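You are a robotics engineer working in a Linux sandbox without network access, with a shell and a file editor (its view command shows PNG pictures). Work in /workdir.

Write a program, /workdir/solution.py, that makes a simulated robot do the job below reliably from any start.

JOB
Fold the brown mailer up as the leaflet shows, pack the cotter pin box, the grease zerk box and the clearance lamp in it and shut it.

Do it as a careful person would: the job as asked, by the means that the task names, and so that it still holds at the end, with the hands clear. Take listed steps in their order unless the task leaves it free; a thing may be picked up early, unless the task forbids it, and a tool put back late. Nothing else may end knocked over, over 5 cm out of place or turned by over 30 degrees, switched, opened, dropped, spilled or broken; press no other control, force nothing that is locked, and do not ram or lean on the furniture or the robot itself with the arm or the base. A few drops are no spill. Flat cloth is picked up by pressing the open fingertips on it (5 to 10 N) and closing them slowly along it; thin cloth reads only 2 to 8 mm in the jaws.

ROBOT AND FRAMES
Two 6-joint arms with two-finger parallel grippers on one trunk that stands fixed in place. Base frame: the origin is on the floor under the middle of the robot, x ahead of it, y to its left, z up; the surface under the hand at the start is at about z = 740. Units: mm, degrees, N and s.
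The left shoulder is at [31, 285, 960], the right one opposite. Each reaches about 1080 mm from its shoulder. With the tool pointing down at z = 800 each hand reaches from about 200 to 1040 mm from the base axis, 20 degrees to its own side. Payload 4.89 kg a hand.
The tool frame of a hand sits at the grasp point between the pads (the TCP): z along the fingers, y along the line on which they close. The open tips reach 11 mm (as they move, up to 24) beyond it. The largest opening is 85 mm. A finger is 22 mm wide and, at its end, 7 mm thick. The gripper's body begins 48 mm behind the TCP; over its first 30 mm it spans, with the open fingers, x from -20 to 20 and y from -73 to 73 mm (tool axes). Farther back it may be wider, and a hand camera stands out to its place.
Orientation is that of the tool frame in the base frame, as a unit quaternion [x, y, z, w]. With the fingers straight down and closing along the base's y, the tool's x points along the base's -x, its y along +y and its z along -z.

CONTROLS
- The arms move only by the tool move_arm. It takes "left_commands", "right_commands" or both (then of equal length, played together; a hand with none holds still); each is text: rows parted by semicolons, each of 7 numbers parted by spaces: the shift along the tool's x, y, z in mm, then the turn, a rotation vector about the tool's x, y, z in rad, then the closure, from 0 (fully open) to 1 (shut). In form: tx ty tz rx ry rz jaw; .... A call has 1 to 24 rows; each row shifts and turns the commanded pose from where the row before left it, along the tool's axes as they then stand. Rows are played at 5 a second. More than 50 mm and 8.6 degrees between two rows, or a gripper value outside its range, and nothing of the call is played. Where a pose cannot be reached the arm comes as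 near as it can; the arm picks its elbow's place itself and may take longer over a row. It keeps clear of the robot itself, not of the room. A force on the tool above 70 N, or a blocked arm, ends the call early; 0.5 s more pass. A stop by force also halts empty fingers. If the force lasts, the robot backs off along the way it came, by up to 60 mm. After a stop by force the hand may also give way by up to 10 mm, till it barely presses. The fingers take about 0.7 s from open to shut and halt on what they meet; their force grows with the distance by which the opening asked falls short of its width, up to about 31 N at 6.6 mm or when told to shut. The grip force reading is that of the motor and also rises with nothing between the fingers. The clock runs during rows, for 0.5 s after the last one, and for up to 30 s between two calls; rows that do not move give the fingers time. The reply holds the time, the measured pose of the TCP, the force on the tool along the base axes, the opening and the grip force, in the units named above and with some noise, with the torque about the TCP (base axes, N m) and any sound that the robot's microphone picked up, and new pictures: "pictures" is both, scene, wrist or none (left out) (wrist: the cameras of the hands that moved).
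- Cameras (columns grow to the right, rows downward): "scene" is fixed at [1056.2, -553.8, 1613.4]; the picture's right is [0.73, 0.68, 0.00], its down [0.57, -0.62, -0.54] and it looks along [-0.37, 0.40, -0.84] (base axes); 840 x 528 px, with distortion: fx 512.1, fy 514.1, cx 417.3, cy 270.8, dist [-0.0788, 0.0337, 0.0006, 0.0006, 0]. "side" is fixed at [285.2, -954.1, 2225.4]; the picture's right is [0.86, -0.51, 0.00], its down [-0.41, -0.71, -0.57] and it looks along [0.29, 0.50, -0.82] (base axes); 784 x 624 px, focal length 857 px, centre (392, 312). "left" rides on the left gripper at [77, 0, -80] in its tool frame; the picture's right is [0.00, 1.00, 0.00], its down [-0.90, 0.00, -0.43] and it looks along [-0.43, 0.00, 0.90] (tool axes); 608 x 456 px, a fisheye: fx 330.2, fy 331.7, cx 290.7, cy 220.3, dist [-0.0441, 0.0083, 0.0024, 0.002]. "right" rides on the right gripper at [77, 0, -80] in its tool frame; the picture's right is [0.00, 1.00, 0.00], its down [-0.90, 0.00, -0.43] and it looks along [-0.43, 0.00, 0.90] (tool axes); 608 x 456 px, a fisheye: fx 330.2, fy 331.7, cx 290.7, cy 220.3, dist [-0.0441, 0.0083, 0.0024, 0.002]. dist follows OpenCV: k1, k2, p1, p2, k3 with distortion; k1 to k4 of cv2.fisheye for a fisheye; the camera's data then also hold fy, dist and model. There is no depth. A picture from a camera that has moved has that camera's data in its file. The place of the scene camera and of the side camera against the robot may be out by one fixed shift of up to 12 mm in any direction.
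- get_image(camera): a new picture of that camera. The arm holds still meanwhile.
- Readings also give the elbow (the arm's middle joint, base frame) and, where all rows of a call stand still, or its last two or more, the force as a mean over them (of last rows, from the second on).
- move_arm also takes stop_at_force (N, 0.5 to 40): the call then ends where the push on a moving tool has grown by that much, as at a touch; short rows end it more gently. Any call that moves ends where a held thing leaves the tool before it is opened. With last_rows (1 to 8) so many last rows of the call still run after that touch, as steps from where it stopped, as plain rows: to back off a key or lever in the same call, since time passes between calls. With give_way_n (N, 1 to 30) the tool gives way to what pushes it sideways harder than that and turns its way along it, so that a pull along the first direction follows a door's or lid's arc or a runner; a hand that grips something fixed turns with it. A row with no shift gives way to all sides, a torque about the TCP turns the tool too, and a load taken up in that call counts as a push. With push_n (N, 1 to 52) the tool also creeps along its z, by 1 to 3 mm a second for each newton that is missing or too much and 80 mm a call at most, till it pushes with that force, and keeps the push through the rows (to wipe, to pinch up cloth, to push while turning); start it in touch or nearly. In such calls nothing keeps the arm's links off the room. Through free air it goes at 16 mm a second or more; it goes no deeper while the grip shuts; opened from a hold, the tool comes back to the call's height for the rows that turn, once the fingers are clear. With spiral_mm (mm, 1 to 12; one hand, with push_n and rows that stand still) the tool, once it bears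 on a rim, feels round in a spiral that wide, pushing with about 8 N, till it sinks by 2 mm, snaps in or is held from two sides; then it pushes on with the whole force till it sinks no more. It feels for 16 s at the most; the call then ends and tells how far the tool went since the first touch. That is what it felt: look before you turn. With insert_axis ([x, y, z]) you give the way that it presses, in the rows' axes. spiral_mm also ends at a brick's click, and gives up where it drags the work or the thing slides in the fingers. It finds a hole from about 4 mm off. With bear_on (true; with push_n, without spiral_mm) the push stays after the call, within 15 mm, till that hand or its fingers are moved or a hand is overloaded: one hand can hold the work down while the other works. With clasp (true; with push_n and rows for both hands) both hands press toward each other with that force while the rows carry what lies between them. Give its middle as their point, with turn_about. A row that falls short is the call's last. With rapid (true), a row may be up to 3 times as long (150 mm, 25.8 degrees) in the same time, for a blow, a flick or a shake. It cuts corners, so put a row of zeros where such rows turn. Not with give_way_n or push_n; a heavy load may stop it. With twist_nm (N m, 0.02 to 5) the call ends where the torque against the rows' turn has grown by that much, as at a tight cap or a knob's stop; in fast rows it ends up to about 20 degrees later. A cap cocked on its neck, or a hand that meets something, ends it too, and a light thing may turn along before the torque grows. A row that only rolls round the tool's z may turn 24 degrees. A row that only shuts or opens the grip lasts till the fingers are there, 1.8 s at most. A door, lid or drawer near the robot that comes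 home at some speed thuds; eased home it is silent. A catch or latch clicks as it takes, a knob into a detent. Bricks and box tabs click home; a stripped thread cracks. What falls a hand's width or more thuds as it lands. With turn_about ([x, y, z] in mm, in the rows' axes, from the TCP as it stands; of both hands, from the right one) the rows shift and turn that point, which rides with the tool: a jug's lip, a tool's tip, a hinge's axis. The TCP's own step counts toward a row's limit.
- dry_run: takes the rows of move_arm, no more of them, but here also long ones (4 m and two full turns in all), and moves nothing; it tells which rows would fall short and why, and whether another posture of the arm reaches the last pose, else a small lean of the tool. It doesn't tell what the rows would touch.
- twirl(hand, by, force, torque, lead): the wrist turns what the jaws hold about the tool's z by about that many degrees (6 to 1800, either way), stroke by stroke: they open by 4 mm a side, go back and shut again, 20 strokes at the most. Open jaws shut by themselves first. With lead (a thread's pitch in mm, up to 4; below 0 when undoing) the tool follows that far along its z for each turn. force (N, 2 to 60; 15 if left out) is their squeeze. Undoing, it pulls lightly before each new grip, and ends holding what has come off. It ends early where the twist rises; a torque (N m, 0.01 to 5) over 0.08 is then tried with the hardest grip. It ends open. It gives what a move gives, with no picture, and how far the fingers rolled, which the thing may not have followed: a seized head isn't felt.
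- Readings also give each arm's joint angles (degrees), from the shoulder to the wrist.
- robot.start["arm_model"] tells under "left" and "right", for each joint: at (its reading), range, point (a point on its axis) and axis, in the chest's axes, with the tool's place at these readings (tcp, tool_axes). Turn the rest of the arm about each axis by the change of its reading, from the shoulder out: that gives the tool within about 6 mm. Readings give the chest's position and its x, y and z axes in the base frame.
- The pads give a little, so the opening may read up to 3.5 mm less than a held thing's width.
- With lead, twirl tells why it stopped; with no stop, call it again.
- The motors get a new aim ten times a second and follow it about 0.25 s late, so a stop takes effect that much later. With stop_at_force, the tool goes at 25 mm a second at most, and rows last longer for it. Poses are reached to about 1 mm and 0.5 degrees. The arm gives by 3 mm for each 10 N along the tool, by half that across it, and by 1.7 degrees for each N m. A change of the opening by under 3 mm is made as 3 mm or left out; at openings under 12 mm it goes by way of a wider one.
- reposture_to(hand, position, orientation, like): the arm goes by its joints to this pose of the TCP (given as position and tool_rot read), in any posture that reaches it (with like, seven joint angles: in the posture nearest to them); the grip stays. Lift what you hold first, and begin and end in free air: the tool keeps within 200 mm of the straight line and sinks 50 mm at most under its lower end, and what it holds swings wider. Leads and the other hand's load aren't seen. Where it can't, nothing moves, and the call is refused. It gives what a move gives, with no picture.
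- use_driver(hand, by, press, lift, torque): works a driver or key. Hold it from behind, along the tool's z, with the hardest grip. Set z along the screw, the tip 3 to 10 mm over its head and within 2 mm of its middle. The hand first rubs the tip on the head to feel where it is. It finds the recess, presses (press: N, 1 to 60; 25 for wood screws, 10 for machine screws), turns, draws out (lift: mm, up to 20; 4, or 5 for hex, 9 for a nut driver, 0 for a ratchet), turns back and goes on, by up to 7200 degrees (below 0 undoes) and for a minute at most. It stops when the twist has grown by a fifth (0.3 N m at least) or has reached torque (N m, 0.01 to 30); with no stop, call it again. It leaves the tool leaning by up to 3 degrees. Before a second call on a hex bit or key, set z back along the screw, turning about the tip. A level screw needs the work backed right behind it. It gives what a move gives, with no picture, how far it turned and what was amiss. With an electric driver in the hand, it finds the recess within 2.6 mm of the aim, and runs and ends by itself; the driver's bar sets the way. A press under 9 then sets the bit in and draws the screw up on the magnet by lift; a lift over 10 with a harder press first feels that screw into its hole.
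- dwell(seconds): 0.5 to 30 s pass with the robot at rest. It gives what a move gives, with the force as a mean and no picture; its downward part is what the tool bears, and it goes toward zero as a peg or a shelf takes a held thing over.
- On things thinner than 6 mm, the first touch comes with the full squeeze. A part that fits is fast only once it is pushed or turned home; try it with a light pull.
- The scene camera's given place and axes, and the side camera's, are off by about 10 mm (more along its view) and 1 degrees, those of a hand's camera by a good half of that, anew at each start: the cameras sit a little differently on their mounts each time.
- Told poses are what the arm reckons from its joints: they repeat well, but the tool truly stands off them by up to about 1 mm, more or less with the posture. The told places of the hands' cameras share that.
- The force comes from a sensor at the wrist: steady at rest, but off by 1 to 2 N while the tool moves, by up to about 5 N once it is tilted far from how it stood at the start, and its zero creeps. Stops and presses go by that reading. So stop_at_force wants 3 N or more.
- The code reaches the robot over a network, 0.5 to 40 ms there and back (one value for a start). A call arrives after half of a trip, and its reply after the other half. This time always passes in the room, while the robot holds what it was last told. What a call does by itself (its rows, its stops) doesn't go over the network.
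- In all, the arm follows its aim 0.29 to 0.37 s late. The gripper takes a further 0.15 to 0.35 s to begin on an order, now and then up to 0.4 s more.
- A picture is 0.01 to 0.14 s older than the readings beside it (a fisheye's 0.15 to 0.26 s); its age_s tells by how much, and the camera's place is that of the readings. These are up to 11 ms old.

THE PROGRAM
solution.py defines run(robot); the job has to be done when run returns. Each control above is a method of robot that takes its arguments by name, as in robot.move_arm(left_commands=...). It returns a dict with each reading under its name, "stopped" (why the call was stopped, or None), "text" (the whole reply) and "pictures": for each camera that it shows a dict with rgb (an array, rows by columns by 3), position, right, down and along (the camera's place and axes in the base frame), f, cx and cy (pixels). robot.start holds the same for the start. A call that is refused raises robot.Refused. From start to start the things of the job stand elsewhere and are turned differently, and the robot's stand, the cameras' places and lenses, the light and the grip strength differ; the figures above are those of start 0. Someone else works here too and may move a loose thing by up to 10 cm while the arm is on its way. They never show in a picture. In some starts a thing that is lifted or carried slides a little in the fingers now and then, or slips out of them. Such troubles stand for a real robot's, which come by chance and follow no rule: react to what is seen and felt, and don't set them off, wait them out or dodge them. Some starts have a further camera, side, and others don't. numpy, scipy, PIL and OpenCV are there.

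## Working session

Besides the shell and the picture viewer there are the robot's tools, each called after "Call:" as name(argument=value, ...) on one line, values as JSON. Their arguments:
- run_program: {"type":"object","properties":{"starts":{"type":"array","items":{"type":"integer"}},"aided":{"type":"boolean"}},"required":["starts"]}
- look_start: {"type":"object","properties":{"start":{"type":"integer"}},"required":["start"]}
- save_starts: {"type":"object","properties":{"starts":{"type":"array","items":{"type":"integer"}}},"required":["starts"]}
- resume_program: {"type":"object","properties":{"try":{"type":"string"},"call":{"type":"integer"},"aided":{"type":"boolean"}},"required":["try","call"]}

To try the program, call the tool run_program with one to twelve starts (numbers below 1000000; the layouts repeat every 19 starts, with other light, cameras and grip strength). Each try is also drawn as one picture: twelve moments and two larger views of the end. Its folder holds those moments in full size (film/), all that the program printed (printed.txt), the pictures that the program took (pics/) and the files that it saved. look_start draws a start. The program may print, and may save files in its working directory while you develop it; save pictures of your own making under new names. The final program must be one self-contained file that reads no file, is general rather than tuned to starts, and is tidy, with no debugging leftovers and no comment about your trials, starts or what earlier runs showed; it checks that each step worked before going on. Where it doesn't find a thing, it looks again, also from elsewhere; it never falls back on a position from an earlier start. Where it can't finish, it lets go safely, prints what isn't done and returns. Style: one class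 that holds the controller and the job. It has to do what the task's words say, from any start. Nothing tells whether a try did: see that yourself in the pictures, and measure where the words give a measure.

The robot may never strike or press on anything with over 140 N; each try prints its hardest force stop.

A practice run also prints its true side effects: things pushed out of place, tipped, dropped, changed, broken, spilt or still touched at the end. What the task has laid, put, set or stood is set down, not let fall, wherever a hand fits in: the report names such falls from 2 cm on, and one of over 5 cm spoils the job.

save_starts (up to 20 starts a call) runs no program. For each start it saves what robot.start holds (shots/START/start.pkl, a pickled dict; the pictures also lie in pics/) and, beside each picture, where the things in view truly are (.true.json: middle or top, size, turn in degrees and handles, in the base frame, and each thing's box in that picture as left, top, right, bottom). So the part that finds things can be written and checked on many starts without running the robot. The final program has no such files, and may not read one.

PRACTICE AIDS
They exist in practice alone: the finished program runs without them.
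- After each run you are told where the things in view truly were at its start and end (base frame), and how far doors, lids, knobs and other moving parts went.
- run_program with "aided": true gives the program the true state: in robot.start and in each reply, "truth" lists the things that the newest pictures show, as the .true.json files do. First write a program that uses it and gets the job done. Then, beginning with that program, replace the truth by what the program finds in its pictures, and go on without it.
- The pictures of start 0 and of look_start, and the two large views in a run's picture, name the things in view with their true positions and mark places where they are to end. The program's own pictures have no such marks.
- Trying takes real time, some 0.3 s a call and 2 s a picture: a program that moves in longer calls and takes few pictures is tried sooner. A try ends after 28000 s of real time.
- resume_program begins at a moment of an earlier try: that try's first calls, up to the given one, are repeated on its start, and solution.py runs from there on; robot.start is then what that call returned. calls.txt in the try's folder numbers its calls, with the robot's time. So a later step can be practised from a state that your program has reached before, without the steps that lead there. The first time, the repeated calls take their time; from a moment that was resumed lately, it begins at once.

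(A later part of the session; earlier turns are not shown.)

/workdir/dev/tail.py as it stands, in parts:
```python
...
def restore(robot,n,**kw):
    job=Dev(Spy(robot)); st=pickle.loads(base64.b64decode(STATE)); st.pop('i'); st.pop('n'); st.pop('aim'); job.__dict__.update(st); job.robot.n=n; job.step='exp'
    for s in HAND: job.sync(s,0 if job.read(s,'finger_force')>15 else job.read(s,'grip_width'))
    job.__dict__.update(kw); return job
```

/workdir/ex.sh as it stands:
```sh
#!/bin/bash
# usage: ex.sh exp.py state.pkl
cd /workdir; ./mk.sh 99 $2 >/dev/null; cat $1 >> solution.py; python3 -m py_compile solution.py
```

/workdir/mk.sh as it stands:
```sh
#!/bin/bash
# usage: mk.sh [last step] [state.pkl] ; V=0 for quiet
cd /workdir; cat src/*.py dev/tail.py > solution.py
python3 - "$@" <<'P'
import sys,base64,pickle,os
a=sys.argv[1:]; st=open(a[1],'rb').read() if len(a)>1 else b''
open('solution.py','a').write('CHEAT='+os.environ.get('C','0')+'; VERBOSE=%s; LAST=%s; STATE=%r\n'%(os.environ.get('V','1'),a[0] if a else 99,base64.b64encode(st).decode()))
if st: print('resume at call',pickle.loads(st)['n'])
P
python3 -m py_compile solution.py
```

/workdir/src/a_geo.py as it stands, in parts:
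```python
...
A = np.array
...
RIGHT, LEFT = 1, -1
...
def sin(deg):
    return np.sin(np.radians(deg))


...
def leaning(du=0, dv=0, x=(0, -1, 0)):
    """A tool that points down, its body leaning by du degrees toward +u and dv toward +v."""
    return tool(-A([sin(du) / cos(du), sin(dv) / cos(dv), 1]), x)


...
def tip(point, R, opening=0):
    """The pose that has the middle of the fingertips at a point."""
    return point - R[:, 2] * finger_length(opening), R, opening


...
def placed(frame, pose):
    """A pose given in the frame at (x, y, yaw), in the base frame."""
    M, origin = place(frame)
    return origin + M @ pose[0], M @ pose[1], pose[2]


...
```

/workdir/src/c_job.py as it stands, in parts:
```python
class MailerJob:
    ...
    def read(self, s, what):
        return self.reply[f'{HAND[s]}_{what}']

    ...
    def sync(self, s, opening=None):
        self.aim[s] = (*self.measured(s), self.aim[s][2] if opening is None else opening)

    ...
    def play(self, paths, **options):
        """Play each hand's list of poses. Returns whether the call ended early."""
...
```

Call:
run_program(starts=[24,25,1003,2011], aided=true)

```text
start 24: the program ran to its end; ended at 771 s after 411 calls; force stops 0; side effects: none; picture: runs/062_start24/film.png
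truly, at the start (base frame, mm): brown mailer middle [809.0, 108.0, 741.0], turned 149.0 degrees; cotter pin box middle [682.0, 420.0, 748.0], turned -31.0 degrees; brown mailer inside top [807.0, 105.0, 743.0], turned 149.0 degrees; grease zerk box middle [953.0, 337.0, 748.0], turned -37.0 degrees; clearance lamp middle [779.0, -241.0, 748.0], turned -29.0 degrees; brown mailer right inner wall middle [625.0, 218.0, 741.0], turned to 0.0 degrees (shut 90.0, open 0.0); brown mailer right wall top middle [659.0, 198.0, 741.0], turned to 0.0 degrees (shut 90.0, open 0.0); brown mailer right front ear middle [753.0, 248.0, 741.0], turned to -0.0 degrees (shut 90.0, open 0.0); brown mailer right outer wall middle [693.0, 177.0, 741.0], turned to -0.0 degrees (shut 90.0, open 0.0); brown mailer tuck flap middle [670.0, -126.0, 741.0], turned to -0.0 degrees (shut 90.0, open 0.0); brown mailer lid middle [715.0, -50.0, 741.0], turned to -0.0 degrees (shut 90.0, open 0.0); brown mailer right back ear middle [659.0, 91.0, 741.0], turned to 0.0 degrees (shut 90.0, open 0.0); brown mailer right lid wing middle [617.0, 8.0, 741.0], turned to 0.0 degrees (shut 90.0, open 0.0); brown mailer front wall middle [857.0, 188.0, 741.0], turned to 0.0 degrees (shut 90.0, open 0.0); brown mailer left lid wing middle [813.0, -108.0, 741.0], turned to 0.0 degrees (shut 90.0, open 0.0); brown mailer back wall middle [761.0, 28.0, 741.0], turned to -0.0 degrees (shut 90.0, open 0.0)
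truly, at the end (base frame, mm): brown mailer middle [616.0, 61.0, 741.0], turned -86.0 degrees; cotter pin box middle [617.0, 108.0, 751.0], turned 4.0 degrees; brown mailer inside top [620.0, 61.0, 743.0], turned -86.0 degrees; grease zerk box middle [623.0, 8.0, 751.0], turned 8.0 degrees; clearance lamp middle [620.0, 57.0, 751.0], turned 5.0 degrees; brown mailer left wall top middle [610.0, 156.0, 814.0], turned to 93.6 degrees (shut 90.0, open 0.0); brown mailer right wall top middle [623.0, -34.0, 814.0], turned to 92.7 degrees (shut 90.0, open 0.0); brown mailer left front ear middle [578.0, 153.0, 777.0], turned to 89.5 degrees (shut 90.0, open 0.0); brown mailer left outer wall middle [610.0, 159.0, 778.0], turned to 89.6 degrees (shut 90.0, open 0.0); brown mailer right front ear middle [591.0, -36.0, 777.0], turned to 89.5 degrees (shut 90.0, open 0.0); brown mailer right outer wall middle [623.0, -38.0, 778.0], turned to 89.6 degrees (shut 90.0, open 0.0); brown mailer left inner wall middle [610.0, 152.0, 778.0], turned to 85.9 degrees (shut 90.0, open 0.0); brown mailer left lid wing middle [612.0, 148.0, 785.0], turned to 89.4 degrees (shut 90.0, open 0.0); brown mailer right inner wall middle [623.0, -31.0, 778.0], turned to 86.7 degrees (shut 90.0, open 0.0); brown mailer right lid wing middle [624.0, -26.0, 785.0], turned to 90.4 degrees (shut 90.0, open 0.0); brown mailer left back ear middle [640.0, 158.0, 776.0], turned to 89.5 degrees (shut 90.0, open 0.0)
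truly, parts that move: brown mailer right inner wall turns from 90 (shut) to 0 (open) degrees: 0 at the start, 0 to 108.5 on the way, 86.7 at the end; brown mailer right wall top turns from 90 (shut) to 0 (open) degrees: 0 at the start, -0.1 to 99 on the way, 92.7 at the end; brown mailer right front ear turns from 90 (shut) to 0 (open) degrees: -0 at the start, -17.4 to 157.5 on the way, 89.5 at the end; brown mailer right outer wall turns from 90 (shut) to 0 (open) degrees: -0 at the start, -0.1 to 90.4 on the way, 89.6 at the end; brown mailer tuck flap turns from 90 (shut) to 0 (open) degrees: -0 at the start, -0.5 to 112.9 on the way, 88.2 at the end; brown mailer lid turns from 90 (shut) to 0 (open) degrees: -0 at the start, -8.2 to 91.4 on the way, 91.4 at the end; brown mailer right back ear turns from 90 (shut) to 0 (open) degrees: 0 at the start, -37 to 153.8 on the way, 89.5 at the end; brown mailer right lid wing turns from 90 (shut) to 0 (open) degrees: 0 at the start, -0.1 to 158.8 on the way, 90.4 at the end
DONE 411

start 25: the program ran to its end; ended at 750 s after 410 calls; force stops 0; side effects: none; picture: runs/062_start25/film.png
truly, at the start (base frame, mm): brown mailer middle [601.0, 14.0, 741.0], turned -109.0 degrees; cotter pin box middle [846.0, 347.0, 748.0], turned 67.0 degrees; brown mailer inside top [605.0, 12.0, 743.0], turned -109.0 degrees; grease zerk box middle [563.0, 270.0, 748.0], turned 14.0 degrees; clearance lamp middle [763.0, -427.0, 748.0], turned 5.0 degrees; brown mailer right inner wall middle [533.0, -189.0, 741.0], turned to 0.0 degrees (shut 90.0, open 0.0); brown mailer right wall top middle [545.0, -152.0, 741.0], turned to 0.0 degrees (shut 90.0, open 0.0); brown mailer left inner wall middle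 [669.0, 217.0, 741.0], turned to 0.0 degrees (shut 90.0, open 0.0); brown mailer right back ear middle [649.0, -129.0, 741.0], turned to 0.0 degrees (shut 90.0, open 0.0); brown mailer right outer wall middle [558.0, -114.0, 741.0], turned to -0.0 degrees (shut 90.0, open 0.0); brown mailer right lid wing middle [739.0, -153.0, 741.0], turned to 0.0 degrees (shut 90.0, open 0.0); brown mailer left wall top middle [657.0, 179.0, 741.0], turned to 0.0 degrees (shut 90.0, open 0.0); brown mailer right front ear middle [476.0, -71.0, 741.0], turned to -0.0 degrees (shut 90.0, open 0.0); brown mailer left outer wall middle [644.0, 142.0, 741.0], turned to -0.0 degrees (shut 90.0, open 0.0); brown mailer left front ear middle [552.0, 157.0, 741.0], turned to -0.0 degrees (shut 90.0, open 0.0); brown mailer back wall middle [689.0, -16.0, 741.0], turned to -0.0 degrees (shut 90.0, open 0.0)
truly, at the end (base frame, mm): brown mailer middle [573.0, 25.0, 741.0], turned -87.0 degrees; cotter pin box middle [577.0, 73.0, 751.0], turned 4.0 degrees; brown mailer inside top [577.0, 25.0, 743.0], turned -87.0 degrees; grease zerk box middle [583.0, -26.0, 751.0], turned 2.0 degrees; clearance lamp middle [580.0, 23.0, 751.0], turned 3.0 degrees; brown mailer right wall top middle [579.0, -70.0, 814.0], turned to 93.7 degrees (shut 90.0, open 0.0); brown mailer left wall top middle [567.0, 120.0, 814.0], turned to 91.0 degrees (shut 90.0, open 0.0); brown mailer right front ear middle [547.0, -72.0, 777.0], turned to 89.5 degrees (shut 90.0, open 0.0); brown mailer right outer wall middle [579.0, -74.0, 778.0], turned to 89.6 degrees (shut 90.0, open 0.0); brown mailer left front ear middle [536.0, 118.0, 777.0], turned to 89.5 degrees (shut 90.0, open 0.0); brown mailer left outer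 wall middle [567.0, 123.0, 778.0], turned to 89.6 degrees (shut 90.0, open 0.0); brown mailer right inner wall middle [579.0, -66.0, 778.0], turned to 85.7 degrees (shut 90.0, open 0.0); brown mailer left inner wall middle [567.0, 116.0, 778.0], turned to 88.4 degrees (shut 90.0, open 0.0); brown mailer right lid wing middle [580.0, -60.0, 785.0], turned to 93.2 degrees (shut 90.0, open 0.0); brown mailer left lid wing middle [570.0, 112.0, 785.0], turned to 89.6 degrees (shut 90.0, open 0.0); brown mailer right back ear middle [609.0, -68.0, 776.0], turned to 89.5 degrees (shut 90.0, open 0.0)
truly, parts that move: brown mailer right inner wall turns from 90 (shut) to 0 (open) degrees: 0 at the start, 0 to 107.9 on the way, 85.7 at the end; brown mailer right wall top turns from 90 (shut) to 0 (open) degrees: 0 at the start, 0 to 99.3 on the way, 93.7 at the end; brown mailer left inner wall turns from 90 (shut) to 0 (open) degrees: 0 at the start, 0 to 109 on the way, 88.4 at the end; brown mailer right back ear turns from 90 (shut) to 0 (open) degrees: 0 at the start, -37.1 to 158.4 on the way, 89.5 at the end; brown mailer right outer wall turns from 90 (shut) to 0 (open) degrees: -0 at the start, -0.1 to 90.4 on the way, 89.6 at the end; brown mailer right lid wing turns from 90 (shut) to 0 (open) degrees: 0 at the start, -0.2 to 162.8 on the way, 93.2 at the end; brown mailer left wall top turns from 90 (shut) to 0 (open) degrees: 0 at the start, -0.6 to 98.9 on the way, 91 at the end; brown mailer right front ear turns from 90 (shut) to 0 (open) degrees: -0 at the start, -18.4 to 154.3 on the way, 89.5 at the end
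DONE 410

start 1003: the program ran to its end; ended at 745 s after 395 calls; force stops 0; side effects: none; picture: runs/062_start1003/film.png
truly, at the start (base frame, mm): brown mailer middle [672.0, 52.0, 741.0], turned -64.0 degrees; cotter pin box middle [794.0, 530.0, 748.0], turned -58.0 degrees; brown mailer inside top [676.0, 54.0, 743.0], turned -64.0 degrees; grease zerk box middle [713.0, 303.0, 748.0], turned 77.0 degrees; clearance lamp middle [668.0, -198.0, 748.0], turned -12.0 degrees; brown mailer left inner wall middle [577.0, 244.0, 741.0], turned to 0.0 degrees (shut 90.0, open 0.0); brown mailer right front ear middle [644.0, -96.0, 741.0], turned to -0.0 degrees (shut 90.0, open 0.0); brown mailer left wall top middle [594.0, 209.0, 741.0], turned to 0.0 degrees (shut 90.0, open 0.0); brown mailer front wall middle [589.0, 11.0, 741.0], turned to -0.0 degrees (shut 90.0, open 0.0); brown mailer left outer wall middle [612.0, 173.0, 741.0], turned to -0.0 degrees (shut 90.0, open 0.0); brown mailer right outer wall middle [732.0, -68.0, 741.0], turned to -0.0 degrees (shut 90.0, open 0.0); brown mailer right wall top middle [750.0, -104.0, 741.0], turned to 0.0 degrees (shut 90.0, open 0.0); brown mailer right inner wall middle [767.0, -139.0, 741.0], turned to 0.0 degrees (shut 90.0, open 0.0); brown mailer left front ear middle [536.0, 119.0, 741.0], turned to -0.0 degrees (shut 90.0, open 0.0); brown mailer left back ear middle [701.0, 201.0, 741.0], turned to 0.0 degrees (shut 90.0, open 0.0); brown mailer left lid wing middle [786.0, 237.0, 741.0], turned to 0.0 degrees (shut 90.0, open 0.0)
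truly, at the end (base frame, mm): brown mailer middle [627.0, 7.0, 741.0], turned -85.0 degrees; cotter pin box middle [625.0, 60.0, 751.0], turned 4.0 degrees; brown mailer inside top [631.0, 7.0, 743.0], turned -85.0 degrees; grease zerk box middle [636.0, -45.0, 751.0], turned 8.0 degrees; clearance lamp middle [628.0, 2.0, 751.0], turned 4.0 degrees; brown mailer left wall top middle [619.0, 102.0, 814.0], turned to 92.3 degrees (shut 90.0, open 0.0); brown mailer right wall top middle [636.0, -88.0, 814.0], turned to 93.4 degrees (shut 90.0, open 0.0); brown mailer left front ear middle [587.0, 99.0, 777.0], turned to 89.5 degrees (shut 90.0, open 0.0); brown mailer right front ear middle [604.0, -90.0, 777.0], turned to 89.5 degrees (shut 90.0, open 0.0); brown mailer left outer wall middle [618.0, 105.0, 778.0], turned to 89.6 degrees (shut 90.0, open 0.0); brown mailer right outer wall middle [636.0, -91.0, 778.0], turned to 89.6 degrees (shut 90.0, open 0.0); brown mailer left inner wall middle [619.0, 98.0, 778.0], turned to 87.2 degrees (shut 90.0, open 0.0); brown mailer right inner wall middle [635.0, -84.0, 778.0], turned to 86.0 degrees (shut 90.0, open 0.0); brown mailer left lid wing middle [621.0, 93.0, 785.0], turned to 91.6 degrees (shut 90.0, open 0.0); brown mailer right lid wing middle [637.0, -79.0, 785.0], turned to 91.5 degrees (shut 90.0, open 0.0); brown mailer left back ear middle [649.0, 105.0, 776.0], turned to 89.5 degrees (shut 90.0, open 0.0)
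truly, parts that move: brown mailer left inner wall turns from 90 (shut) to 0 (open) degrees: 0 at the start, 0 to 108.9 on the way, 87.2 at the end; brown mailer right front ear turns from 90 (shut) to 0 (open) degrees: -0 at the start, -17.6 to 153.6 on the way, 89.5 at the end; brown mailer left wall top turns from 90 (shut) to 0 (open) degrees: 0 at the start, -0.6 to 98.6 on the way, 92.3 at the end; brown mailer front wall turns from 90 (shut) to 0 (open) degrees: -0 at the start, -5 to 144.3 on the way, 89.3 at the end; brown mailer left outer wall turns from 90 (shut) to 0 (open) degrees: -0 at the start, -0.1 to 90.4 on the way, 89.6 at the end; brown mailer right outer wall turns from 90 (shut) to 0 (open) degrees: -0 at the start, -0.1 to 90.4 on the way, 89.6 at the end; brown mailer right wall top turns from 90 (shut) to 0 (open) degrees: 0 at the start, -0.1 to 98.5 on the way, 93.4 at the end; brown mailer right inner wall turns from 90 (shut) to 0 (open) degrees: 0 at the start, 0 to 107.3 on the way, 86 at the end
DONE 395

start 2011: the program ran to its end; ended at 399 s after 194 calls; force stops 0; side effects: order box front is still touched; picture: runs/062_start2011/film.png
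truly, at the start (base frame, mm): brown mailer middle [655.0, 54.0, 741.0], turned -89.0 degrees; cotter pin box middle [787.0, 277.0, 748.0], turned 83.0 degrees; brown mailer inside top [659.0, 54.0, 743.0], turned -89.0 degrees; grease zerk box middle [645.0, 369.0, 748.0], turned -153.0 degrees; clearance lamp middle [621.0, -373.0, 748.0], turned 118.0 degrees; brown mailer left inner wall middle [651.0, 268.0, 741.0], turned to 0.0 degrees (shut 90.0, open 0.0); brown mailer left wall top middle [652.0, 229.0, 741.0], turned to 0.0 degrees (shut 90.0, open 0.0); brown mailer right inner wall middle [658.0, -160.0, 741.0], turned to 0.0 degrees (shut 90.0, open 0.0); brown mailer right wall top middle [658.0, -120.0, 741.0], turned to 0.0 degrees (shut 90.0, open 0.0); brown mailer left outer wall middle [652.0, 189.0, 741.0], turned to -0.0 degrees (shut 90.0, open 0.0); brown mailer left front ear middle [561.0, 173.0, 741.0], turned to -0.0 degrees (shut 90.0, open 0.0); brown mailer right front ear middle [565.0, -67.0, 741.0], turned to -0.0 degrees (shut 90.0, open 0.0); brown mailer right outer wall middle [657.0, -81.0, 741.0], turned to -0.0 degrees (shut 90.0, open 0.0); brown mailer left back ear middle [744.0, 176.0, 741.0], turned to 0.0 degrees (shut 90.0, open 0.0); brown mailer right back ear middle [748.0, -64.0, 741.0], turned to 0.0 degrees (shut 90.0, open 0.0); brown mailer front wall middle [562.0, 53.0, 741.0], turned to -0.0 degrees (shut 90.0, open 0.0)
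truly, at the end (base frame, mm): brown mailer middle [585.0, 54.0, 742.0], turned -89.0 degrees; cotter pin box middle [787.0, 277.0, 748.0], turned 83.0 degrees; brown mailer inside top [589.0, 54.0, 743.0], turned -89.0 degrees; grease zerk box middle [645.0, 369.0, 748.0], turned -153.0 degrees; clearance lamp middle [621.0, -373.0, 748.0], turned 118.0 degrees; brown mailer front wall middle [529.0, 52.0, 778.0], turned to 90.1 degrees (shut 90.0, open 0.0); brown mailer left front ear middle [523.0, 172.0, 777.0], turned to -5.5 degrees (shut 90.0, open 0.0); brown mailer left outer wall middle [582.0, 189.0, 742.0], turned to 0.2 degrees (shut 90.0, open 0.0); brown mailer back wall middle [645.0, 55.0, 778.0], turned to 84.0 degrees (shut 90.0, open 0.0); brown mailer left back ear middle [649.0, 175.0, 776.0], turned to -14.9 degrees (shut 90.0, open 0.0); brown mailer right front ear middle [556.0, -41.0, 777.0], turned to 91.0 degrees (shut 90.0, open 0.0); brown mailer left wall top middle [581.0, 228.0, 742.0], turned to 1.1 degrees (shut 90.0, open 0.0); brown mailer lid middle [654.0, 55.0, 869.0], turned to 0.7 degrees (shut 90.0, open 0.0); brown mailer left lid wing middle [651.0, 169.0, 868.0], turned to -0.0 degrees (shut 90.0, open 0.0); brown mailer right back ear middle [623.0, -44.0, 779.0], turned to 81.5 degrees (shut 90.0, open 0.0); brown mailer right inner wall middle [588.0, -63.0, 817.0], turned to 49.5 degrees (shut 90.0, open 0.0)
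truly, parts that move: brown mailer left inner wall turns from 90 (shut) to 0 (open) degrees: 0 at the start, 0 to 0.9 on the way, 0.3 at the end; brown mailer left wall top turns from 90 (shut) to 0 (open) degrees: 0 at the start, -0.6 to 1.4 on the way, 1.1 at the end; brown mailer right inner wall turns from 90 (shut) to 0 (open) degrees: 0 at the start, -0.4 to 94.5 on the way, 49.5 at the end; brown mailer right wall top turns from 90 (shut) to 0 (open) degrees: 0 at the start, -0.3 to 98.9 on the way, 57.3 at the end; brown mailer left outer wall turns from 90 (shut) to 0 (open) degrees: -0 at the start, -0 to 5.2 on the way, 0.2 at the end; brown mailer left front ear turns from 90 (shut) to 0 (open) degrees: -0 at the start, -17 to 5.2 on the way, -5.5 at the end; brown mailer right front ear turns from 90 (shut) to 0 (open) degrees: -0 at the start, -17 to 156.6 on the way, 91 at the end; brown mailer right outer wall turns from 90 (shut) to 0 (open) degrees: -0 at the start, -0 to 90.4 on the way, 45.1 at the end
FAILED right side wall 193 the right outer panel does not stay folded ['<lambda>', 'lock_side', 'persist']
```

```bash
cd /workdir; awk '/== 2 /,/== 3 /' runs/062_start2011/log.txt | cut -c1-190 | sed -n '1,200p' | grep -v "^[0-9]* t[0-9]* look" | sed -n '1,90p'
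```

```text
# == 2 right side wall call 87
88 t181 lock_side/grip_front l [524.2  98.  797.6] F[-0.3  2.2  0. ] w38.0 f0.0
89 t182 grip_front/grip l [524.2  98.  797.6] F[-0.3  2.1 -0.2] w3.2 f15.4
90 t183 lock_side/grip_front l [525.   97.8 797. ] F[-0.2  2.7  0.2] w2.8 f14.8
91 t184 inspect/park r [ 542.1 -175.1 1017.1] F[0.9 0.6 0.6] w0.0 f15.7
# 93 loc ok [582.   51.8 -88.7] 0.83 err [-1.   0.8  0.3] Ba85/86 Li3/1
94 t189 persist/fold_ears r [690.  -79.3 769.5] F[0.9 0.6 1.1] w0.0 f16.0
95 t194 persist/fold_ears r [615.9 -13.4 797.4] F[-0.1  0.   1. ] w0.0 f16.1
96 t198 fold_ears/wait 
97 t202 persist/fold_ears r [603.2 -83.4 774. ] F[1.2 1.  0.9] w0.0 f16.7
98 t204 persist/fold_ears r [488.7 -80.9 806.7] F[0.9 0.  0.5] w0.0 f16.6
99 t209 persist/fold_ears r [555.8 -21.5 807.8] F[ 1.6 -0.7  0.6] w0.0 f16.3
100 t214 fold_ears/wait 
101 t216 persist/fold_ears r [556.8 -77.7 806.8] F[0.8 0.7 0.5] w0.0 f15.8
102 t218 persist/fold_ears r [ 557.  -127.3  861. ] F[0.9 0.5 0.2] w0.0 f16.1
103 t221 fold_ears/right_back r [726.5 -34.4 830.5] F[ 0.8  0.9 -0.1] w0.0 f16.4
104 t224 fold_ears/right_back r [641.6 -36.7 861.4] F[5.2 0.  3.6] w0.0 f16.0
105 t226 fold_ears/right_back r [701.6 -34.4 848. ] F[0.5 1.2 1. ] w0.0 f16.1
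106 t228 fold_ears/right_back r [ 705.5 -175.2  878.5] F[0.6 1.2 0.3] w0.0 f15.8
107 t230 inspect/park r [ 651.5 -171.3 1014.2] F[ 1.2 -0.3  0.4] w0.0 f16.4
# 109 loc ok [584.1  52.  -88.8] 0.76 err [ 2.1 -0.   0.2] Ba87/86 Li2/1 rfe90/91 rbe90/90 lbe-19/-15
110 t234 raise_side/get_under r [ 566.4 -250.2  770.6] F[1.3 0.6 0.4] w0.0 f16.1
111 t236 raise_side/get_under l [525.  106.7 803.9] F[-0.8  2.3 -0.5] w2.8 f14.6
112 t238 raise_side/get_under r [ 564.8 -205.3  770.6] F[1.5 0.5 0.4] w0.0 f15.9
113 t239 raise_side/get_under l [525.3  98.4 797.2] F[-0.5  3.9  1.5] w2.8 f14.7
114 t243 close_side/raise_side r [561.7 -53.6 883.1] F[ 0.3 -0.3  0.9] w0.0 f16.5
115 t245 close_side/roll_side r [579.1 -47.4 893.1] F[ 0.1 -0.8  0. ] w0.0 f16.0
116 t247 close_side/roll_side r [580.  -54.8 874.3] F[ 1.2 -1.2  0.6] w58.0 f0.1
117 t251 close_side/roll_side r [579.5 -32.6 807.1] F[0.6 0.9 2.3] w58.4 f0.7
118 t252 close_side/pinch_side r [579.1 -24.8 794.1] F[1.4 0.8 1.5] w46.8 f0.6
119 t254 close_side/pinch_side r [579.1 -29.2 787.7] F[ 1.  -0.3  2.2] w37.6 f1.6
120 t256 close_side/pinch_side r [579.8 -33.3 781.7] F[ 0.9 -2.1  4.5] w28.8 f2.7
121 t257 close_side/pinch_side r [579.6 -36.1 781.9] F[-0.8  3.8  9.2] w26.0 f12.9
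122 t259 close_side/pinch_side r [579.2 -39.9 781.9] F[-2.   9.   8.5] w22.4 f17.2
123 t262 pinch_side/grip r [579.2 -40.2 782.3] F[ 0.9  0.9 -0.5] w26.0 f0.0
124 t263 close_side/pinch_side r [578.8 -42.9 856.9] F[0.4 0.3 0.2] w26.0 f0.1
125 t265 close_side/pinch_side r [ 526.3 -164.   934. ] F[1.5 0.5 0.2] w0.0 f16.5
126 t266 inspect/park r [ 543.8 -173.9 1017. ] F[ 0.9  0.6 -0.2] w0.0 f16.3
# 128 loc ok [581.5  52.5 -88.9] 0.61 err [-1.5  0.5  0.1] Ba84/86 Li4/1 lbe-19/-15 ro60/? ri0/53
129 t270 release_front/grip l [525.1  98.1 796.7] F[ 0.1  2.2 -0.8] w30.0 f0.0
130 t272 regrip_front/release_front l [497.2 275.8 931.4] F[ 0.1  2.  -1. ] w30.0 f0.0
131 t275 inspect/park l [ 532.2  276.5 1016.3] F[-0.5  2.  -0.7] w0.0 f15.7 | r [ 540.8 -173.7 1017.1] F[1.1 1.3 0.1] w0.0 f16.2
# 134 loc ok [584.2  52.4 -88.5] 0.60 err [1.2 0.4 0.5] Ba86/? Li1/? ro60/51 rr0/57 ri0/53
135 t281 regrip_front/grip_front l [525.   98.6 798.9] F[-0.3  2.1 -0.2] w38.0 f0.1
136 t283 grip_front/grip l [525.   98.6 798.8] F[-0.2  2.8 -0.4] w3.2 f15.7
137 t284 regrip_front/grip_front l [525.   99.  798.3] F[0.1 2.6 0.1] w2.8 f15.1
138 t286 raise_side/get_under r [ 566.7 -248.7  770. ] F[1.3 0.7 0.8] w0.0 f15.7
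139 t288 raise_side/get_under l [525.  106.9 804.6] F[-0.6  1.7  0.7] w3.2 f15.5
140 t289 raise_side/get_under r [ 565.6 -203.8  770.3] F[1.2 0.4 0.9] w0.0 f16.1
141 t291 raise_side/get_under l [525.3  99.  798.3] F[-0.5  2.6  0.5] w2.8 f15.0
142 t295 close_side/raise_side r [561.9 -52.3 883.1] F[1.2 1.  1.1] w0.0 f16.0
143 t297 close_side/roll_side r [579.7 -47.2 892.9] F[ 0.2  0.4 -0.1] w0.0 f16.3
144 t298 close_side/roll_side r [580.4 -53.6 873.7] F[0.9 0.4 0.4] w58.4 f0.2
145 t303 close_side/roll_side r [581.  -32.4 808.2] F[ 2.1 -1.3  4.3] w66.8 f2.3
146 t305 close_side/pinch_side r [580.4 -24.2 795.9] F[ 1.2 -2.5  4.5] w73.6 f3.3
147 t306 close_side/pinch_side r [580.6 -28.9 791.4] F[ 1.9 -2.6 10.9] w73.2 f2.3
148 t308 close_side/pinch_side r [581.1 -34.  788.9] F[ 0.4 -6.8 17.6] w72.4 f0.1
149 t309 close_side/pinch_side r [581.4 -36.9 787.3] F[ 0.2 -4.7 19.7] w72.0 f0.1
150 t311 close_side/pinch_side r [581.4 -41.1 785.8] F[ 1.3  0.2 16.9] w72.0 f0.0
151 t318 pinch_side/grip r [582.1 -41.  789.7] F[-0.4 -0.7  4.3] w73.2 f1.9
152 t320 close_side/pinch_side r [579.8 -41.9 856.6] F[ 1.3  0.5 -0.4] w26.0 f0.1
153 t322 close_side/pinch_side r [ 527.1 -162.8  933.6] F[ 1.4  0.1 -0.2] w0.0 f15.3
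154 t324 inspect/park r [ 545.2 -173.2 1016.8] F[1.1 0.  0.2] w0.0 f15.3
# 156 loc ok [582.   54.2 -88.8] 0.60 err [-1.   1.2  0.2] Ba84/85 Li3/1 rbe90/83 lbe-19/-15 ro59/? ri0/49
157 t327 release_front/grip l [525.5  99.  798.1] F[-0.3  2.3 -0.7] w30.0 f0.0
158 t329 regrip_front/release_front l [496.5 277.1 932.1] F[-0.1  1.6 -0.1] w30.0 f0.0
159 t332 inspect/park l [ 532.1  277.6 1015.9] F[-0.3  2.  -1.1] w0.0 f16.2 | r [ 541.3 -171.2 1016.8] F[1.  0.  0.3] w0.0 f15.2
# 162 loc ok [584.7  53.4 -88.5] 0.61 err [1.7 0.4 0.5] Ba85/? Li1/? rbe90/83 ro59/47 rr0/57 ri0/49
163 t338 regrip_front/grip_front l [526.7  99.5 799.9] F[-0.2  2.1  0. ] w38.0 f0.1
164 t340 grip_front/grip l [526.7  99.6 799.8] F[-0.2  2.2  0.1] w2.8 f15.5
165 t341 regrip_front/grip_front l [526.7  99.6 799.4] F[-0.6  2.1  1.8] w2.8 f15.4
166 t343 raise_side/get_under r [ 567.6 -249.4  770.5] F[1.1 1.1 1.1] w0.0 f15.2
167 t345 raise_side/get_under l [526.5 107.5 805. ] F[-0.3  1.4  0.1] w3.2 f15.1
168 t347 raise_side/get_under r [ 566.6 -204.1  770.6] F[1.4 1.  1.2] w0.0 f15.0
169 t349 raise_side/get_under l [527.2 100.  799.3] F[-0.3  3.3  1.6] w2.8 f15.0
170 t353 close_side/raise_side r [561.8 -52.8 883.1] F[1.  1.  0.1] w0.0 f15.0
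171 t354 close_side/roll_side r [580.1 -46.6 893. ] F[0.  1.  0.3] w0.0 f14.8
172 t356 close_side/roll_side r [581. -54. 874.] F[1.4 1.  0.4] w58.4 f0.0
173 t361 close_side/roll_side r [581.1 -32.6 808.4] F[ 3.  -0.1  5.2] w66.4 f1.2
174 t362 close_side/pinch_side r [580.6 -24.8 796.1] F[ 1.5 -0.6  4.3] w71.6 f2.3
175 t365 close_side/pinch_side r [580.9 -29.2 791.6] F[ 0.7 -2.7 11. ] w73.2 f1.7
176 t366 close_side/pinch_side r [581.1 -34.  788.6] F[ 1.1 -6.5 18.6] w72.4 f0.8
177 t368 close_side/pinch_side r [581.4 -37.6 786.7] F[ 0.2 -3.3 18.1] w72.0 f0.1
178 t370 close_side/pinch_side r [581.6 -41.1 785.8] F[ 0.8  0.6 16.2] w72.0 f0.1
179 t377 pinch_side/grip r [581.6 -41.2 789.5] F[-1.2 -0.3  3.7] w73.2 f1.6
180 t379 close_side/pinch_side r [579.7 -41.9 856.5] F[ 0.8  0.6 -0.3] w25.6 f0.2
181 t381 close_side/pinch_side r [ 527.8 -163.   933.8] F[0.3 0.3 0.4] w0.0 f16.3
182 t382 inspect/park r [ 545.7 -172.9 1017.2] F[1.1 0.2 0.1] w0.0 f16.6
# 184 loc ok [585.8  54.4 -88.6] 0.57 err [0.8 0.4 0.4] Ba86/85 Li1/1 rbe90/82 lbe-19/-15 ro58/? ri0/50
185 t385 release_front/grip l [526.9 100.  798.1] F[-0.6  1.8 -0.7] w30.0 f0.0
```

```bash
cd /workdir; for s in 1003 25; do awk '/== 2 /,/== 3 /' runs/062_start$s/log.txt | cut -c1-170 | grep -A2 -E "pinch_side" | grep -v '^--' | head -24; done
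```

```text
144 t290 close_side/pinch_side r [627.2 -74.7 794.4] F[-0.5 -1.8  1.8] w45.1 f3.3
145 t292 close_side/pinch_side r [627.4 -78.7 788.9] F[-0.1 -3.3  4.1] w36.1 f3.4
146 t293 close_side/pinch_side r [627.8 -83.1 782.7] F[ 0.  -0.6  0.8] w28.4 f1.8
      >> stopped in row 4 (right hand): the held thing left the tool; the commanded pose is now the measured one
147 t294 close_side/pinch_side r [627.9 -83.1 782.2] F[ 0.  -1.8  3.4] w28.4 f1.7
148 t296 close_side/pinch_side r [628.4 -85.9 782.4] F[-1.3  3.   8.9] w24.4 f15.1
149 t297 close_side/pinch_side r [628.8 -92.  782.4] F[ 0.1 -2.7 10.1] w9.2 f38.1
150 t299 pinch_side/grip r [628.5 -92.  782.5] F[-0.1  0.1 -0.1] w11.2 f0.0
151 t302 close_side/pinch_side r [629.1 -92.  769.1] F[-2.   0.3  2.7] w11.2 f0.0
      >> heard: click, click
      >> stopped in row 14 (right hand): the force on the tool changed by as much as was asked; the commanded pose now lies on the row's line, as far along as the tool go
152 t304 close_side/pinch_side r [629.1 -91.9 769.1] F[-1.5  0.   2.9] w11.2 f0.1
153 t306 pinch_side/grip r [629.2 -91.9 769.1] F[-1.  -0.4  3.2] w26.0 f0.1
154 t307 close_side/pinch_side r [628.1 -92.  855.9] F[ 0.4 -0.6 -0.5] w26.0 f0.1
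155 t309 close_side/pinch_side r [627.9 -88.3 847.6] F[-0.3  0.  -0.1] w0.0 f28.6
156 t312 close_side/pinch_side r [628.2 -87.8 840.3] F[ 0.  -0.5  2.7] w0.0 f29.1
      >> stopped in row 13 (right hand): the force on the tool changed by as much as was asked; the commanded pose now lies on the row's line, as far along as the tool go
157 t314 close_side/pinch_side r [ 581.  -216.7  932.8] F[-0.2  0.3 -0.4] w0.0 f29.5
158 t315 inspect/park r [ 599.  -225.9 1015.6] F[-0.2  1.1  0.2] w0.0 f29.1
159 t316 look/wait 
137 t272 close_side/pinch_side r [579.3 -58.2 794. ] F[ 0.2 -0.4  2.2] w46.0 f0.8
138 t273 close_side/pinch_side r [579.7 -62.6 786.9] F[1.7 0.7 1.6] w37.6 f0.8
139 t274 close_side/pinch_side r [579.5 -67.  782.2] F[0.1 0.7 4.8] w28.4 f2.9
140 t276 close_side/pinch_side r [579.3 -69.8 782.3] F[-1.1  2.3  9.7] w25.2 f17.1
141 t278 close_side/pinch_side r [580.1 -76.6 781.8] F[-0.8 -1.8  9.2] w9.2 f21.5
142 t279 pinch_side/grip r [579.8 -76.7 781.7] F[-0.1  0.4  0.3] w11.2 f0.1
143 t282 close_side/pinch_side r [580.1 -75.7 769. ] F[ 0.3 -0.4  2.7] w11.2 f0.1
      >> heard: click, click
      >> stopped in row 14 (right hand): the force on the tool changed by as much as was asked; the commanded pose now lies on the row's line, as far along as the tool go
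144 t284 close_side/pinch_side r [580.2 -75.8 769.1] F[ 0.5 -0.4  1.9] w11.2 f0.0
145 t285 pinch_side/grip r [580.1 -76.2 769.2] F[0.2 0.  2.8] w26.4 f0.1
146 t287 close_side/pinch_side r [579.2 -78.  854.8] F[0.6 0.2 0.1] w26.4 f0.1
147 t288 close_side/pinch_side r [578.8 -73.8 847.8] F[-0.2  0.2  0.9] w0.0 f24.2
148 t291 close_side/pinch_side r [579.2 -72.6 840.1] F[0.  0.  3.3] w0.0 f25.2
      >> stopped in row 13 (right hand): the force on the tool changed by as much as was asked; the commanded pose now lies on the row's line, as far along as the tool go
149 t293 close_side/pinch_side r [ 531.5 -200.6  933.1] F[0.4 0.7 0.2] w0.0 f24.6
150 t295 inspect/park r [ 548.7 -209.7 1016.6] F[ 1.6  0.2 -0.8] w0.0 f24.5
151 t296 look/wait 
```

```bash
cd /workdir; python3 - <<'P'
import glob,re
for d in sorted(glob.glob('runs/04[3-7]*')+glob.glob('runs/062*')):
    try: L=open(d+'/log.txt').read().split('\n')
    except: continue
    out=[];cur=None
    for i,l in enumerate(L):
        m=re.search(r'/pinch_side ([lr]) \[(.*?)\] F\[(.*?)\] w(\S+) f(\S+)',l)
        if m and float(m[4])<27 and float(m[4])>6 and float(m[5])>6: out.append('%s%s/%.0f'%(m[1],m[4],float(m[5])))
        if 'heard' in l: out.append('<'+l.split('heard: ')[1].replace('click','c')[:20]+'@'+re.search(r'/(\w+)',L[i-1])[1][:5]+'>')
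    f=[float(x) for x in re.findall(r'park r .*? w0.0 f(\S+)',"\n".join(L))]
    print(d[5:],'F%.0f'%(sorted(f)[len(f)//2] if f else 0),' '.join(out))
P
```

```text
043_start0 F23 <c, c@roll_> <c, c@roll_>
043_start1 F23 <c, c@roll_> <c, c@roll_>
043_start2 F28 <c, c@roll_> <c, c@roll_>
043_start5 F31 <c, c@roll_> <c, c@roll_>
043_start6 F0 
043_start9 F28 <c, c@roll_> <c, c@roll_>
044_start2 F0 
045_start2 F0 
046_start2 F28 
047_start10 F21 <c, c@roll_> <c, c@roll_>
047_start11 F16 <c, c@roll_> <c, c@roll_>
047_start13 F27 <c, c@roll_> <c, c@roll_>
047_start15 F16 <c, c@roll_> <c, c@grip>
047_start16 F31 
047_start17 F22 <c, c@roll_> <c, c@roll_>
047_start18 F24 <c, c@roll_> <c, c@roll_>
047_start6 F27 <c, c@roll_> <c, c@roll_>
062_start1003 F29 r24.4/15 r9.2/38 <c, c@pinch> l23.5/14 l9.2/26 <c, c@pinch>
062_start2011 F16 r26.0/13 r22.4/17
062_start24 F29 r23.2/13 r9.2/38 <c, c@pinch> l25.2/23 l9.5/32 <c, c@pinch>
062_start25 F24 r25.2/17 r9.2/22 <c, c@pinch> l24.0/11 l9.2/21 <c, c@pinch>
```

```bash
cd /workdir; for s in 11 15; do grep -B5 -A1 "heard" runs/047_start$s/log.txt | cut -c1-110 | grep -v stopped; echo; done; cat dev/e1.py
```

```text
161 t307 close/roll_side r [ 576.1 -142.1  780.9] F[ 1.4 -1.5  3.1] w28.9 f2.6
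162 t309 close/roll_side r [ 575.9 -144.5  781.1] F[1.3 3.5 6.6] w25.5 f13.2
163 t311 close/roll_side r [ 576.6 -151.5  781. ] F[-0.8 -1.8  6.1] w9.2 f21.0
164 t314 roll_side/grip r [ 576.5 -151.4  781.1] F[ 0.9 -0.4  0. ] w11.1 f0.0
165 t317 close/roll_side r [ 576.7 -150.6  769. ] F[ 1.2 -0.4  2. ] w11.1 f0.1
      >> heard: click, click
--
209 t405 close/roll_side l [569.1  28.2 781.1] F[-1.1 -1.6  3.5] w28.5 f1.4
210 t407 close/roll_side l [569.1  31.4 780.5] F[-0.2 -4.1  6.9] w25.9 f12.2
211 t410 close/roll_side l [569.1  38.  780.4] F[-0.4 -0.2  7.9] w9.2 f20.9
212 t412 roll_side/grip l [568.8  38.  780.3] F[-0.3 -0.7  0.5] w11.1 f0.1
213 t416 close/roll_side l [569.2  37.1 768.7] F[-0.6  0.1  3.1] w11.1 f0.2
      >> heard: click, click

146 t286 close/roll_side r [627.1 -83.6 781. ] F[0.  0.5 2.4] w29.5 f1.1
147 t287 close/roll_side r [627.2 -87.1 780.2] F[-1.3  3.3  6.7] w23.7 f9.8
148 t289 close/roll_side r [627.2 -93.5 780.2] F[0.3 0.5 7.8] w9.2 f19.7
149 t292 roll_side/grip r [627.  -93.5 780.1] F[0.2 1.7 0.7] w11.2 f0.1
150 t295 close/roll_side r [628.3 -92.3 769.7] F[-1.7  0.8  3.1] w11.2 f0.0
      >> heard: click, click
--
193 t382 close/roll_side l [615.9  83.  786. ] F[ 0.4 -1.5  1.5] w37.7 f0.7
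194 t384 close/roll_side l [616.1  86.  781. ] F[-0.2 -2.4  2.7] w29.3 f1.2
195 t386 close/roll_side l [615.6  89.9 780.9] F[-0.6 -6.   9.9] w24.8 f11.5
196 t388 close/roll_side l [615.   94.9 781.5] F[-2.8 -4.2  9.9] w16.0 f13.5
197 t391 roll_side/grip l [614.6  95.  781.5] F[-0.3  0.5 -0.2] w10.8 f0.4
      >> heard: click, click
198 t394 close/roll_side l [615.6  95.7 768.9] F[-0.8  0.1  2.5] w10.8 f0.3

def items(j,label=''):
    j.robot.new={}; j.robot.get_image(camera='scene'); T=j.robot.T; m=T['brown mailer']; M=turn(UP,m['yaw']); n=j.robot.new
    print(label,A(m['centre']),m['yaw'],'t',m.get('tilt'),*['%s' %((A(T[k]['centre'])-A([*m['centre'][:2],740]))@M)[:2] for k in THINGS if k in j.robot.new],*['%s%.0f'%(k[:2],n['brown mailer '+k]['now']) for k in ('lid','tuck flap') if 'brown mailer '+k in n],j.read(1,'ft_force'),j.read(-1,'ft_force'))
def run(robot):
    j=restore(robot,366); s=RIGHT; items(j,'start')
    old=j.sweep
    def sweep(s,f,a,b,step=6,rest=2):
        if a<70:
            items(j,'ready')
            for x in range(1,11):
                old(s,f,a,x,step,0); a=x; items(j,x)
        else: old(s,f,a,b,step,rest); items(j,'pressed')
    j.sweep=sweep
    j.tuck_lid(); items(j,'end')
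```

```bash
cd /workdir; cat > dev/e1.py <<'P'
def run(robot):
    j=restore(robot,117,pose=A([584.1,52.,-88.8])); s=RIGHT; j.sync(s,58); j.sync(LEFT,0)
    def P(opening,w,lean,cmd=None):
        R=leaning(-s*lean,-5); u=100+max(0,30*sin(lean))-opening/2
        p=tip((s*u,-5,w),R,opening); return placed(j.pose,(p[0],p[1],opening if cmd is None else cmd))
    def rep(l): print(l,'w',j.read(s,'grip_width'),'f',j.read(s,'finger_force'),'F',j.read(s,'ft_force'),'click' if j.clicked else '')
    for o,w in ((46,32),(37,24)): j.play({s:[P(o,w,0)]*4})
    for name,seq in (('lean10->0',[(37,20,10),(29,15,10),(24,15,8),(19,15,5),(14,15,2),(10,15,0,0)]),
                     ('base',[(29,17,0),(24,14,0),(19,14,0),(14,14,0),(10,14,0,0)]),
                     ('rise',[(29,11,0),(24,13,0),(19,15,0),(14,17,0),(10,18,0,0)]),
                     ('lean12',[(37,20,12),(29,15,12),(24,15,12),(19,15,12),(14,15,6),(10,15,0,0)]),
                     ('lean-8',[(37,20,-8),(29,15,-8),(24,15,-8),(19,15,-8),(14,15,-4),(10,15,0,0)])):
        for q in seq:
            j.play({s:[P(*q)]*4}); rep('%s %s'%(name,q))
        j.play({s:[P(24,16,0)]*3}); j.play({s:[P(37,24,0)]*4}); rep('open')
P
V=0 ./ex.sh dev/e1.py runs/062_start2011/state2.pkl
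```

```text
(no output)
```

Call:
resume_program(try="062_start2011", call=117, aided=true)

```text
start 2011: the program ran to its end; ended at 314 s after 40 calls; force stops 0; side effects: order box front is still touched; picture: runs/063_start2011/film.png
truly, at the start (base frame, mm): brown mailer middle [655.0, 54.0, 741.0], turned -89.0 degrees; cotter pin box middle [787.0, 277.0, 748.0], turned 83.0 degrees; brown mailer inside top [659.0, 54.0, 743.0], turned -89.0 degrees; grease zerk box middle [645.0, 369.0, 748.0], turned -153.0 degrees; clearance lamp middle [621.0, -373.0, 748.0], turned 118.0 degrees; brown mailer left inner wall middle [651.0, 268.0, 741.0], turned to 0.0 degrees (shut 90.0, open 0.0); brown mailer left wall top middle [652.0, 229.0, 741.0], turned to 0.0 degrees (shut 90.0, open 0.0); brown mailer right inner wall middle [658.0, -160.0, 741.0], turned to 0.0 degrees (shut 90.0, open 0.0); brown mailer right wall top middle [658.0, -120.0, 741.0], turned to 0.0 degrees (shut 90.0, open 0.0); brown mailer left outer wall middle [652.0, 189.0, 741.0], turned to -0.0 degrees (shut 90.0, open 0.0); brown mailer left front ear middle [561.0, 173.0, 741.0], turned to -0.0 degrees (shut 90.0, open 0.0); brown mailer right front ear middle [565.0, -67.0, 741.0], turned to -0.0 degrees (shut 90.0, open 0.0); brown mailer right outer wall middle [657.0, -81.0, 741.0], turned to -0.0 degrees (shut 90.0, open 0.0); brown mailer left back ear middle [744.0, 176.0, 741.0], turned to 0.0 degrees (shut 90.0, open 0.0); brown mailer right back ear middle [748.0, -64.0, 741.0], turned to 0.0 degrees (shut 90.0, open 0.0); brown mailer front wall middle [562.0, 53.0, 741.0], turned to -0.0 degrees (shut 90.0, open 0.0)
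truly, at the end (base frame, mm): brown mailer middle [583.0, 52.0, 742.0], turned -89.0 degrees; cotter pin box middle [787.0, 277.0, 748.0], turned 83.0 degrees; brown mailer inside top [587.0, 52.0, 743.0], turned -89.0 degrees; grease zerk box middle [645.0, 369.0, 748.0], turned -153.0 degrees; clearance lamp middle [621.0, -373.0, 748.0], turned 118.0 degrees; brown mailer right inner wall middle [585.0, -39.0, 779.0], turned to 95.2 degrees (shut 90.0, open 0.0); brown mailer right outer wall middle [585.0, -47.0, 778.0], turned to 89.6 degrees (shut 90.0, open 0.0); brown mailer right front ear middle [554.0, -44.0, 777.0], turned to 89.5 degrees (shut 90.0, open 0.0); brown mailer right wall top middle [585.0, -43.0, 815.0], turned to 84.2 degrees (shut 90.0, open 0.0); brown mailer right back ear middle [617.0, -42.0, 777.0], turned to 89.5 degrees (shut 90.0, open 0.0); brown mailer front wall middle [526.0, 51.0, 778.0], turned to 90.0 degrees (shut 90.0, open 0.0); brown mailer left front ear middle [521.0, 171.0, 777.0], turned to -5.6 degrees (shut 90.0, open 0.0); brown mailer back wall middle [640.0, 53.0, 778.0], turned to 88.2 degrees (shut 90.0, open 0.0); brown mailer right lid wing middle [644.0, -61.0, 869.0], turned to 1.4 degrees (shut 90.0, open 0.0); brown mailer left outer wall middle [579.0, 187.0, 742.0], turned to 0.4 degrees (shut 90.0, open 0.0); brown mailer lid middle [642.0, 53.0, 869.0], turned to 1.0 degrees (shut 90.0, open 0.0)
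truly, parts that move: brown mailer left inner wall turns from 90 (shut) to 0 (open) degrees: 0 at the start, 0 to 0.9 on the way, 0.4 at the end; brown mailer left wall top turns from 90 (shut) to 0 (open) degrees: 0 at the start, -0.6 to 1.4 on the way, 1.2 at the end; brown mailer right inner wall turns from 90 (shut) to 0 (open) degrees: 0 at the start, -0.4 to 103.9 on the way, 95.2 at the end; brown mailer right wall top turns from 90 (shut) to 0 (open) degrees: 0 at the start, -0.3 to 99 on the way, 84.2 at the end; brown mailer left outer wall turns from 90 (shut) to 0 (open) degrees: -0 at the start, -0 to 5.2 on the way, 0.4 at the end; brown mailer left front ear turns from 90 (shut) to 0 (open) degrees: -0 at the start, -17 to 5.2 on the way, -5.6 at the end; brown mailer right front ear turns from 90 (shut) to 0 (open) degrees: -0 at the start, -17 to 156.6 on the way, 89.5 at the end; brown mailer right outer wall turns from 90 (shut) to 0 (open) degrees: -0 at the start, -0 to 90.4 on the way, 89.6 at the end
lean10->0 (37, 20, 10) w 39.2 f 2.9 F [0.5, -4.2, 3.2] 
lean10->0 (29, 15, 10) w 34.4 f 8.5 F [-1.4, -0.2, 11.4] 
lean10->0 (24, 15, 8) w 29.1 f 8.1 F [0.7, 2.1, 10.5] 
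lean10->0 (19, 15, 5) w 22.8 f 6.7 F [-0.5, 4.1, 8.0] 
lean10->0 (14, 15, 2) w 17.2 f 5.6 F [-0.8, 4.1, 8.5] 
lean10->0 (10, 15, 0, 0) w 9.2 f 19.7 F [0.8, 1.7, 5.1] 
open w 37.6 f 0.2 F [0.9, 0.0, -0.3] click
base (29, 17, 0) w 29.6 f 0.4 F [1.2, -0.9, 0.0] click
base (24, 14, 0) w 23.6 f 0.9 F [0.7, -0.3, 1.8] click
base (19, 14, 0) w 18.8 f 0.0 F [0.7, 1.1, -0.1] click
base (14, 14, 0) w 14.0 f 0.2 F [0.9, 0.1, 0.3] click
base (10, 14, 0, 0) w 9.2 f 19.9 F [0.9, 0.5, 0.2] click
open w 37.6 f 0.1 F [0.8, 0.2, 0.2] click
rise (29, 11, 0) w 29.6 f 0.6 F [1.1, -0.7, 1.2] click
rise (24, 13, 0) w 24.0 f 0.2 F [0.7, -0.7, -0.1] click
rise (19, 15, 0) w 18.8 f 0.0 F [1.0, 0.2, 0.0] click
rise (14, 17, 0) w 14.0 f 0.1 F [0.6, 0.6, 0.1] click
rise (10, 18, 0, 0) w 9.2 f 19.9 F [1.1, 0.2, 0.2] click
open w 37.6 f 0.1 F [0.5, 0.2, 0.1] click
lean12 (37, 20, 12) w 38.4 f 2.4 F [1.2, -4.7, 0.6] click
lean12 (29, 15, 12) w 31.2 f 3.0 F [0.7, -4.9, 7.1] click
lean12 (24, 15, 12) w 26.8 f 2.6 F [0.9, -4.9, 6.2] click
lean12 (19, 15, 12) w 21.2 f 3.2 F [-0.4, -3.6, 6.5] click
lean12 (14, 15, 6) w 14.0 f 1.5 F [0.6, -2.4, 1.4] click
lean12 (10, 15, 0, 0) w 9.2 f 20.0 F [0.7, 1.4, 0.5] click
open w 37.6 f 0.4 F [1.0, 0.2, -0.6] click
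lean-8 (37, 20, -8) w 37.6 f 0.1 F [0.7, 0.2, -0.2] click
lean-8 (29, 15, -8) w 29.6 f 0.1 F [1.6, 0.8, 0.1] click
lean-8 (24, 15, -8) w 24.4 f 0.0 F [1.1, 0.4, 0.0] click
lean-8 (19, 15, -8) w 19.6 f 0.0 F [0.8, 0.3, 0.4] click
lean-8 (14, 15, -4) w 14.4 f 0.1 F [0.7, 0.3, 0.2] click
lean-8 (10, 15, 0, 0) w 9.2 f 19.8 F [1.5, 0.7, 0.5] click
open w 37.6 f 0.1 F [-0.3, 0.1, 0.1] click
```

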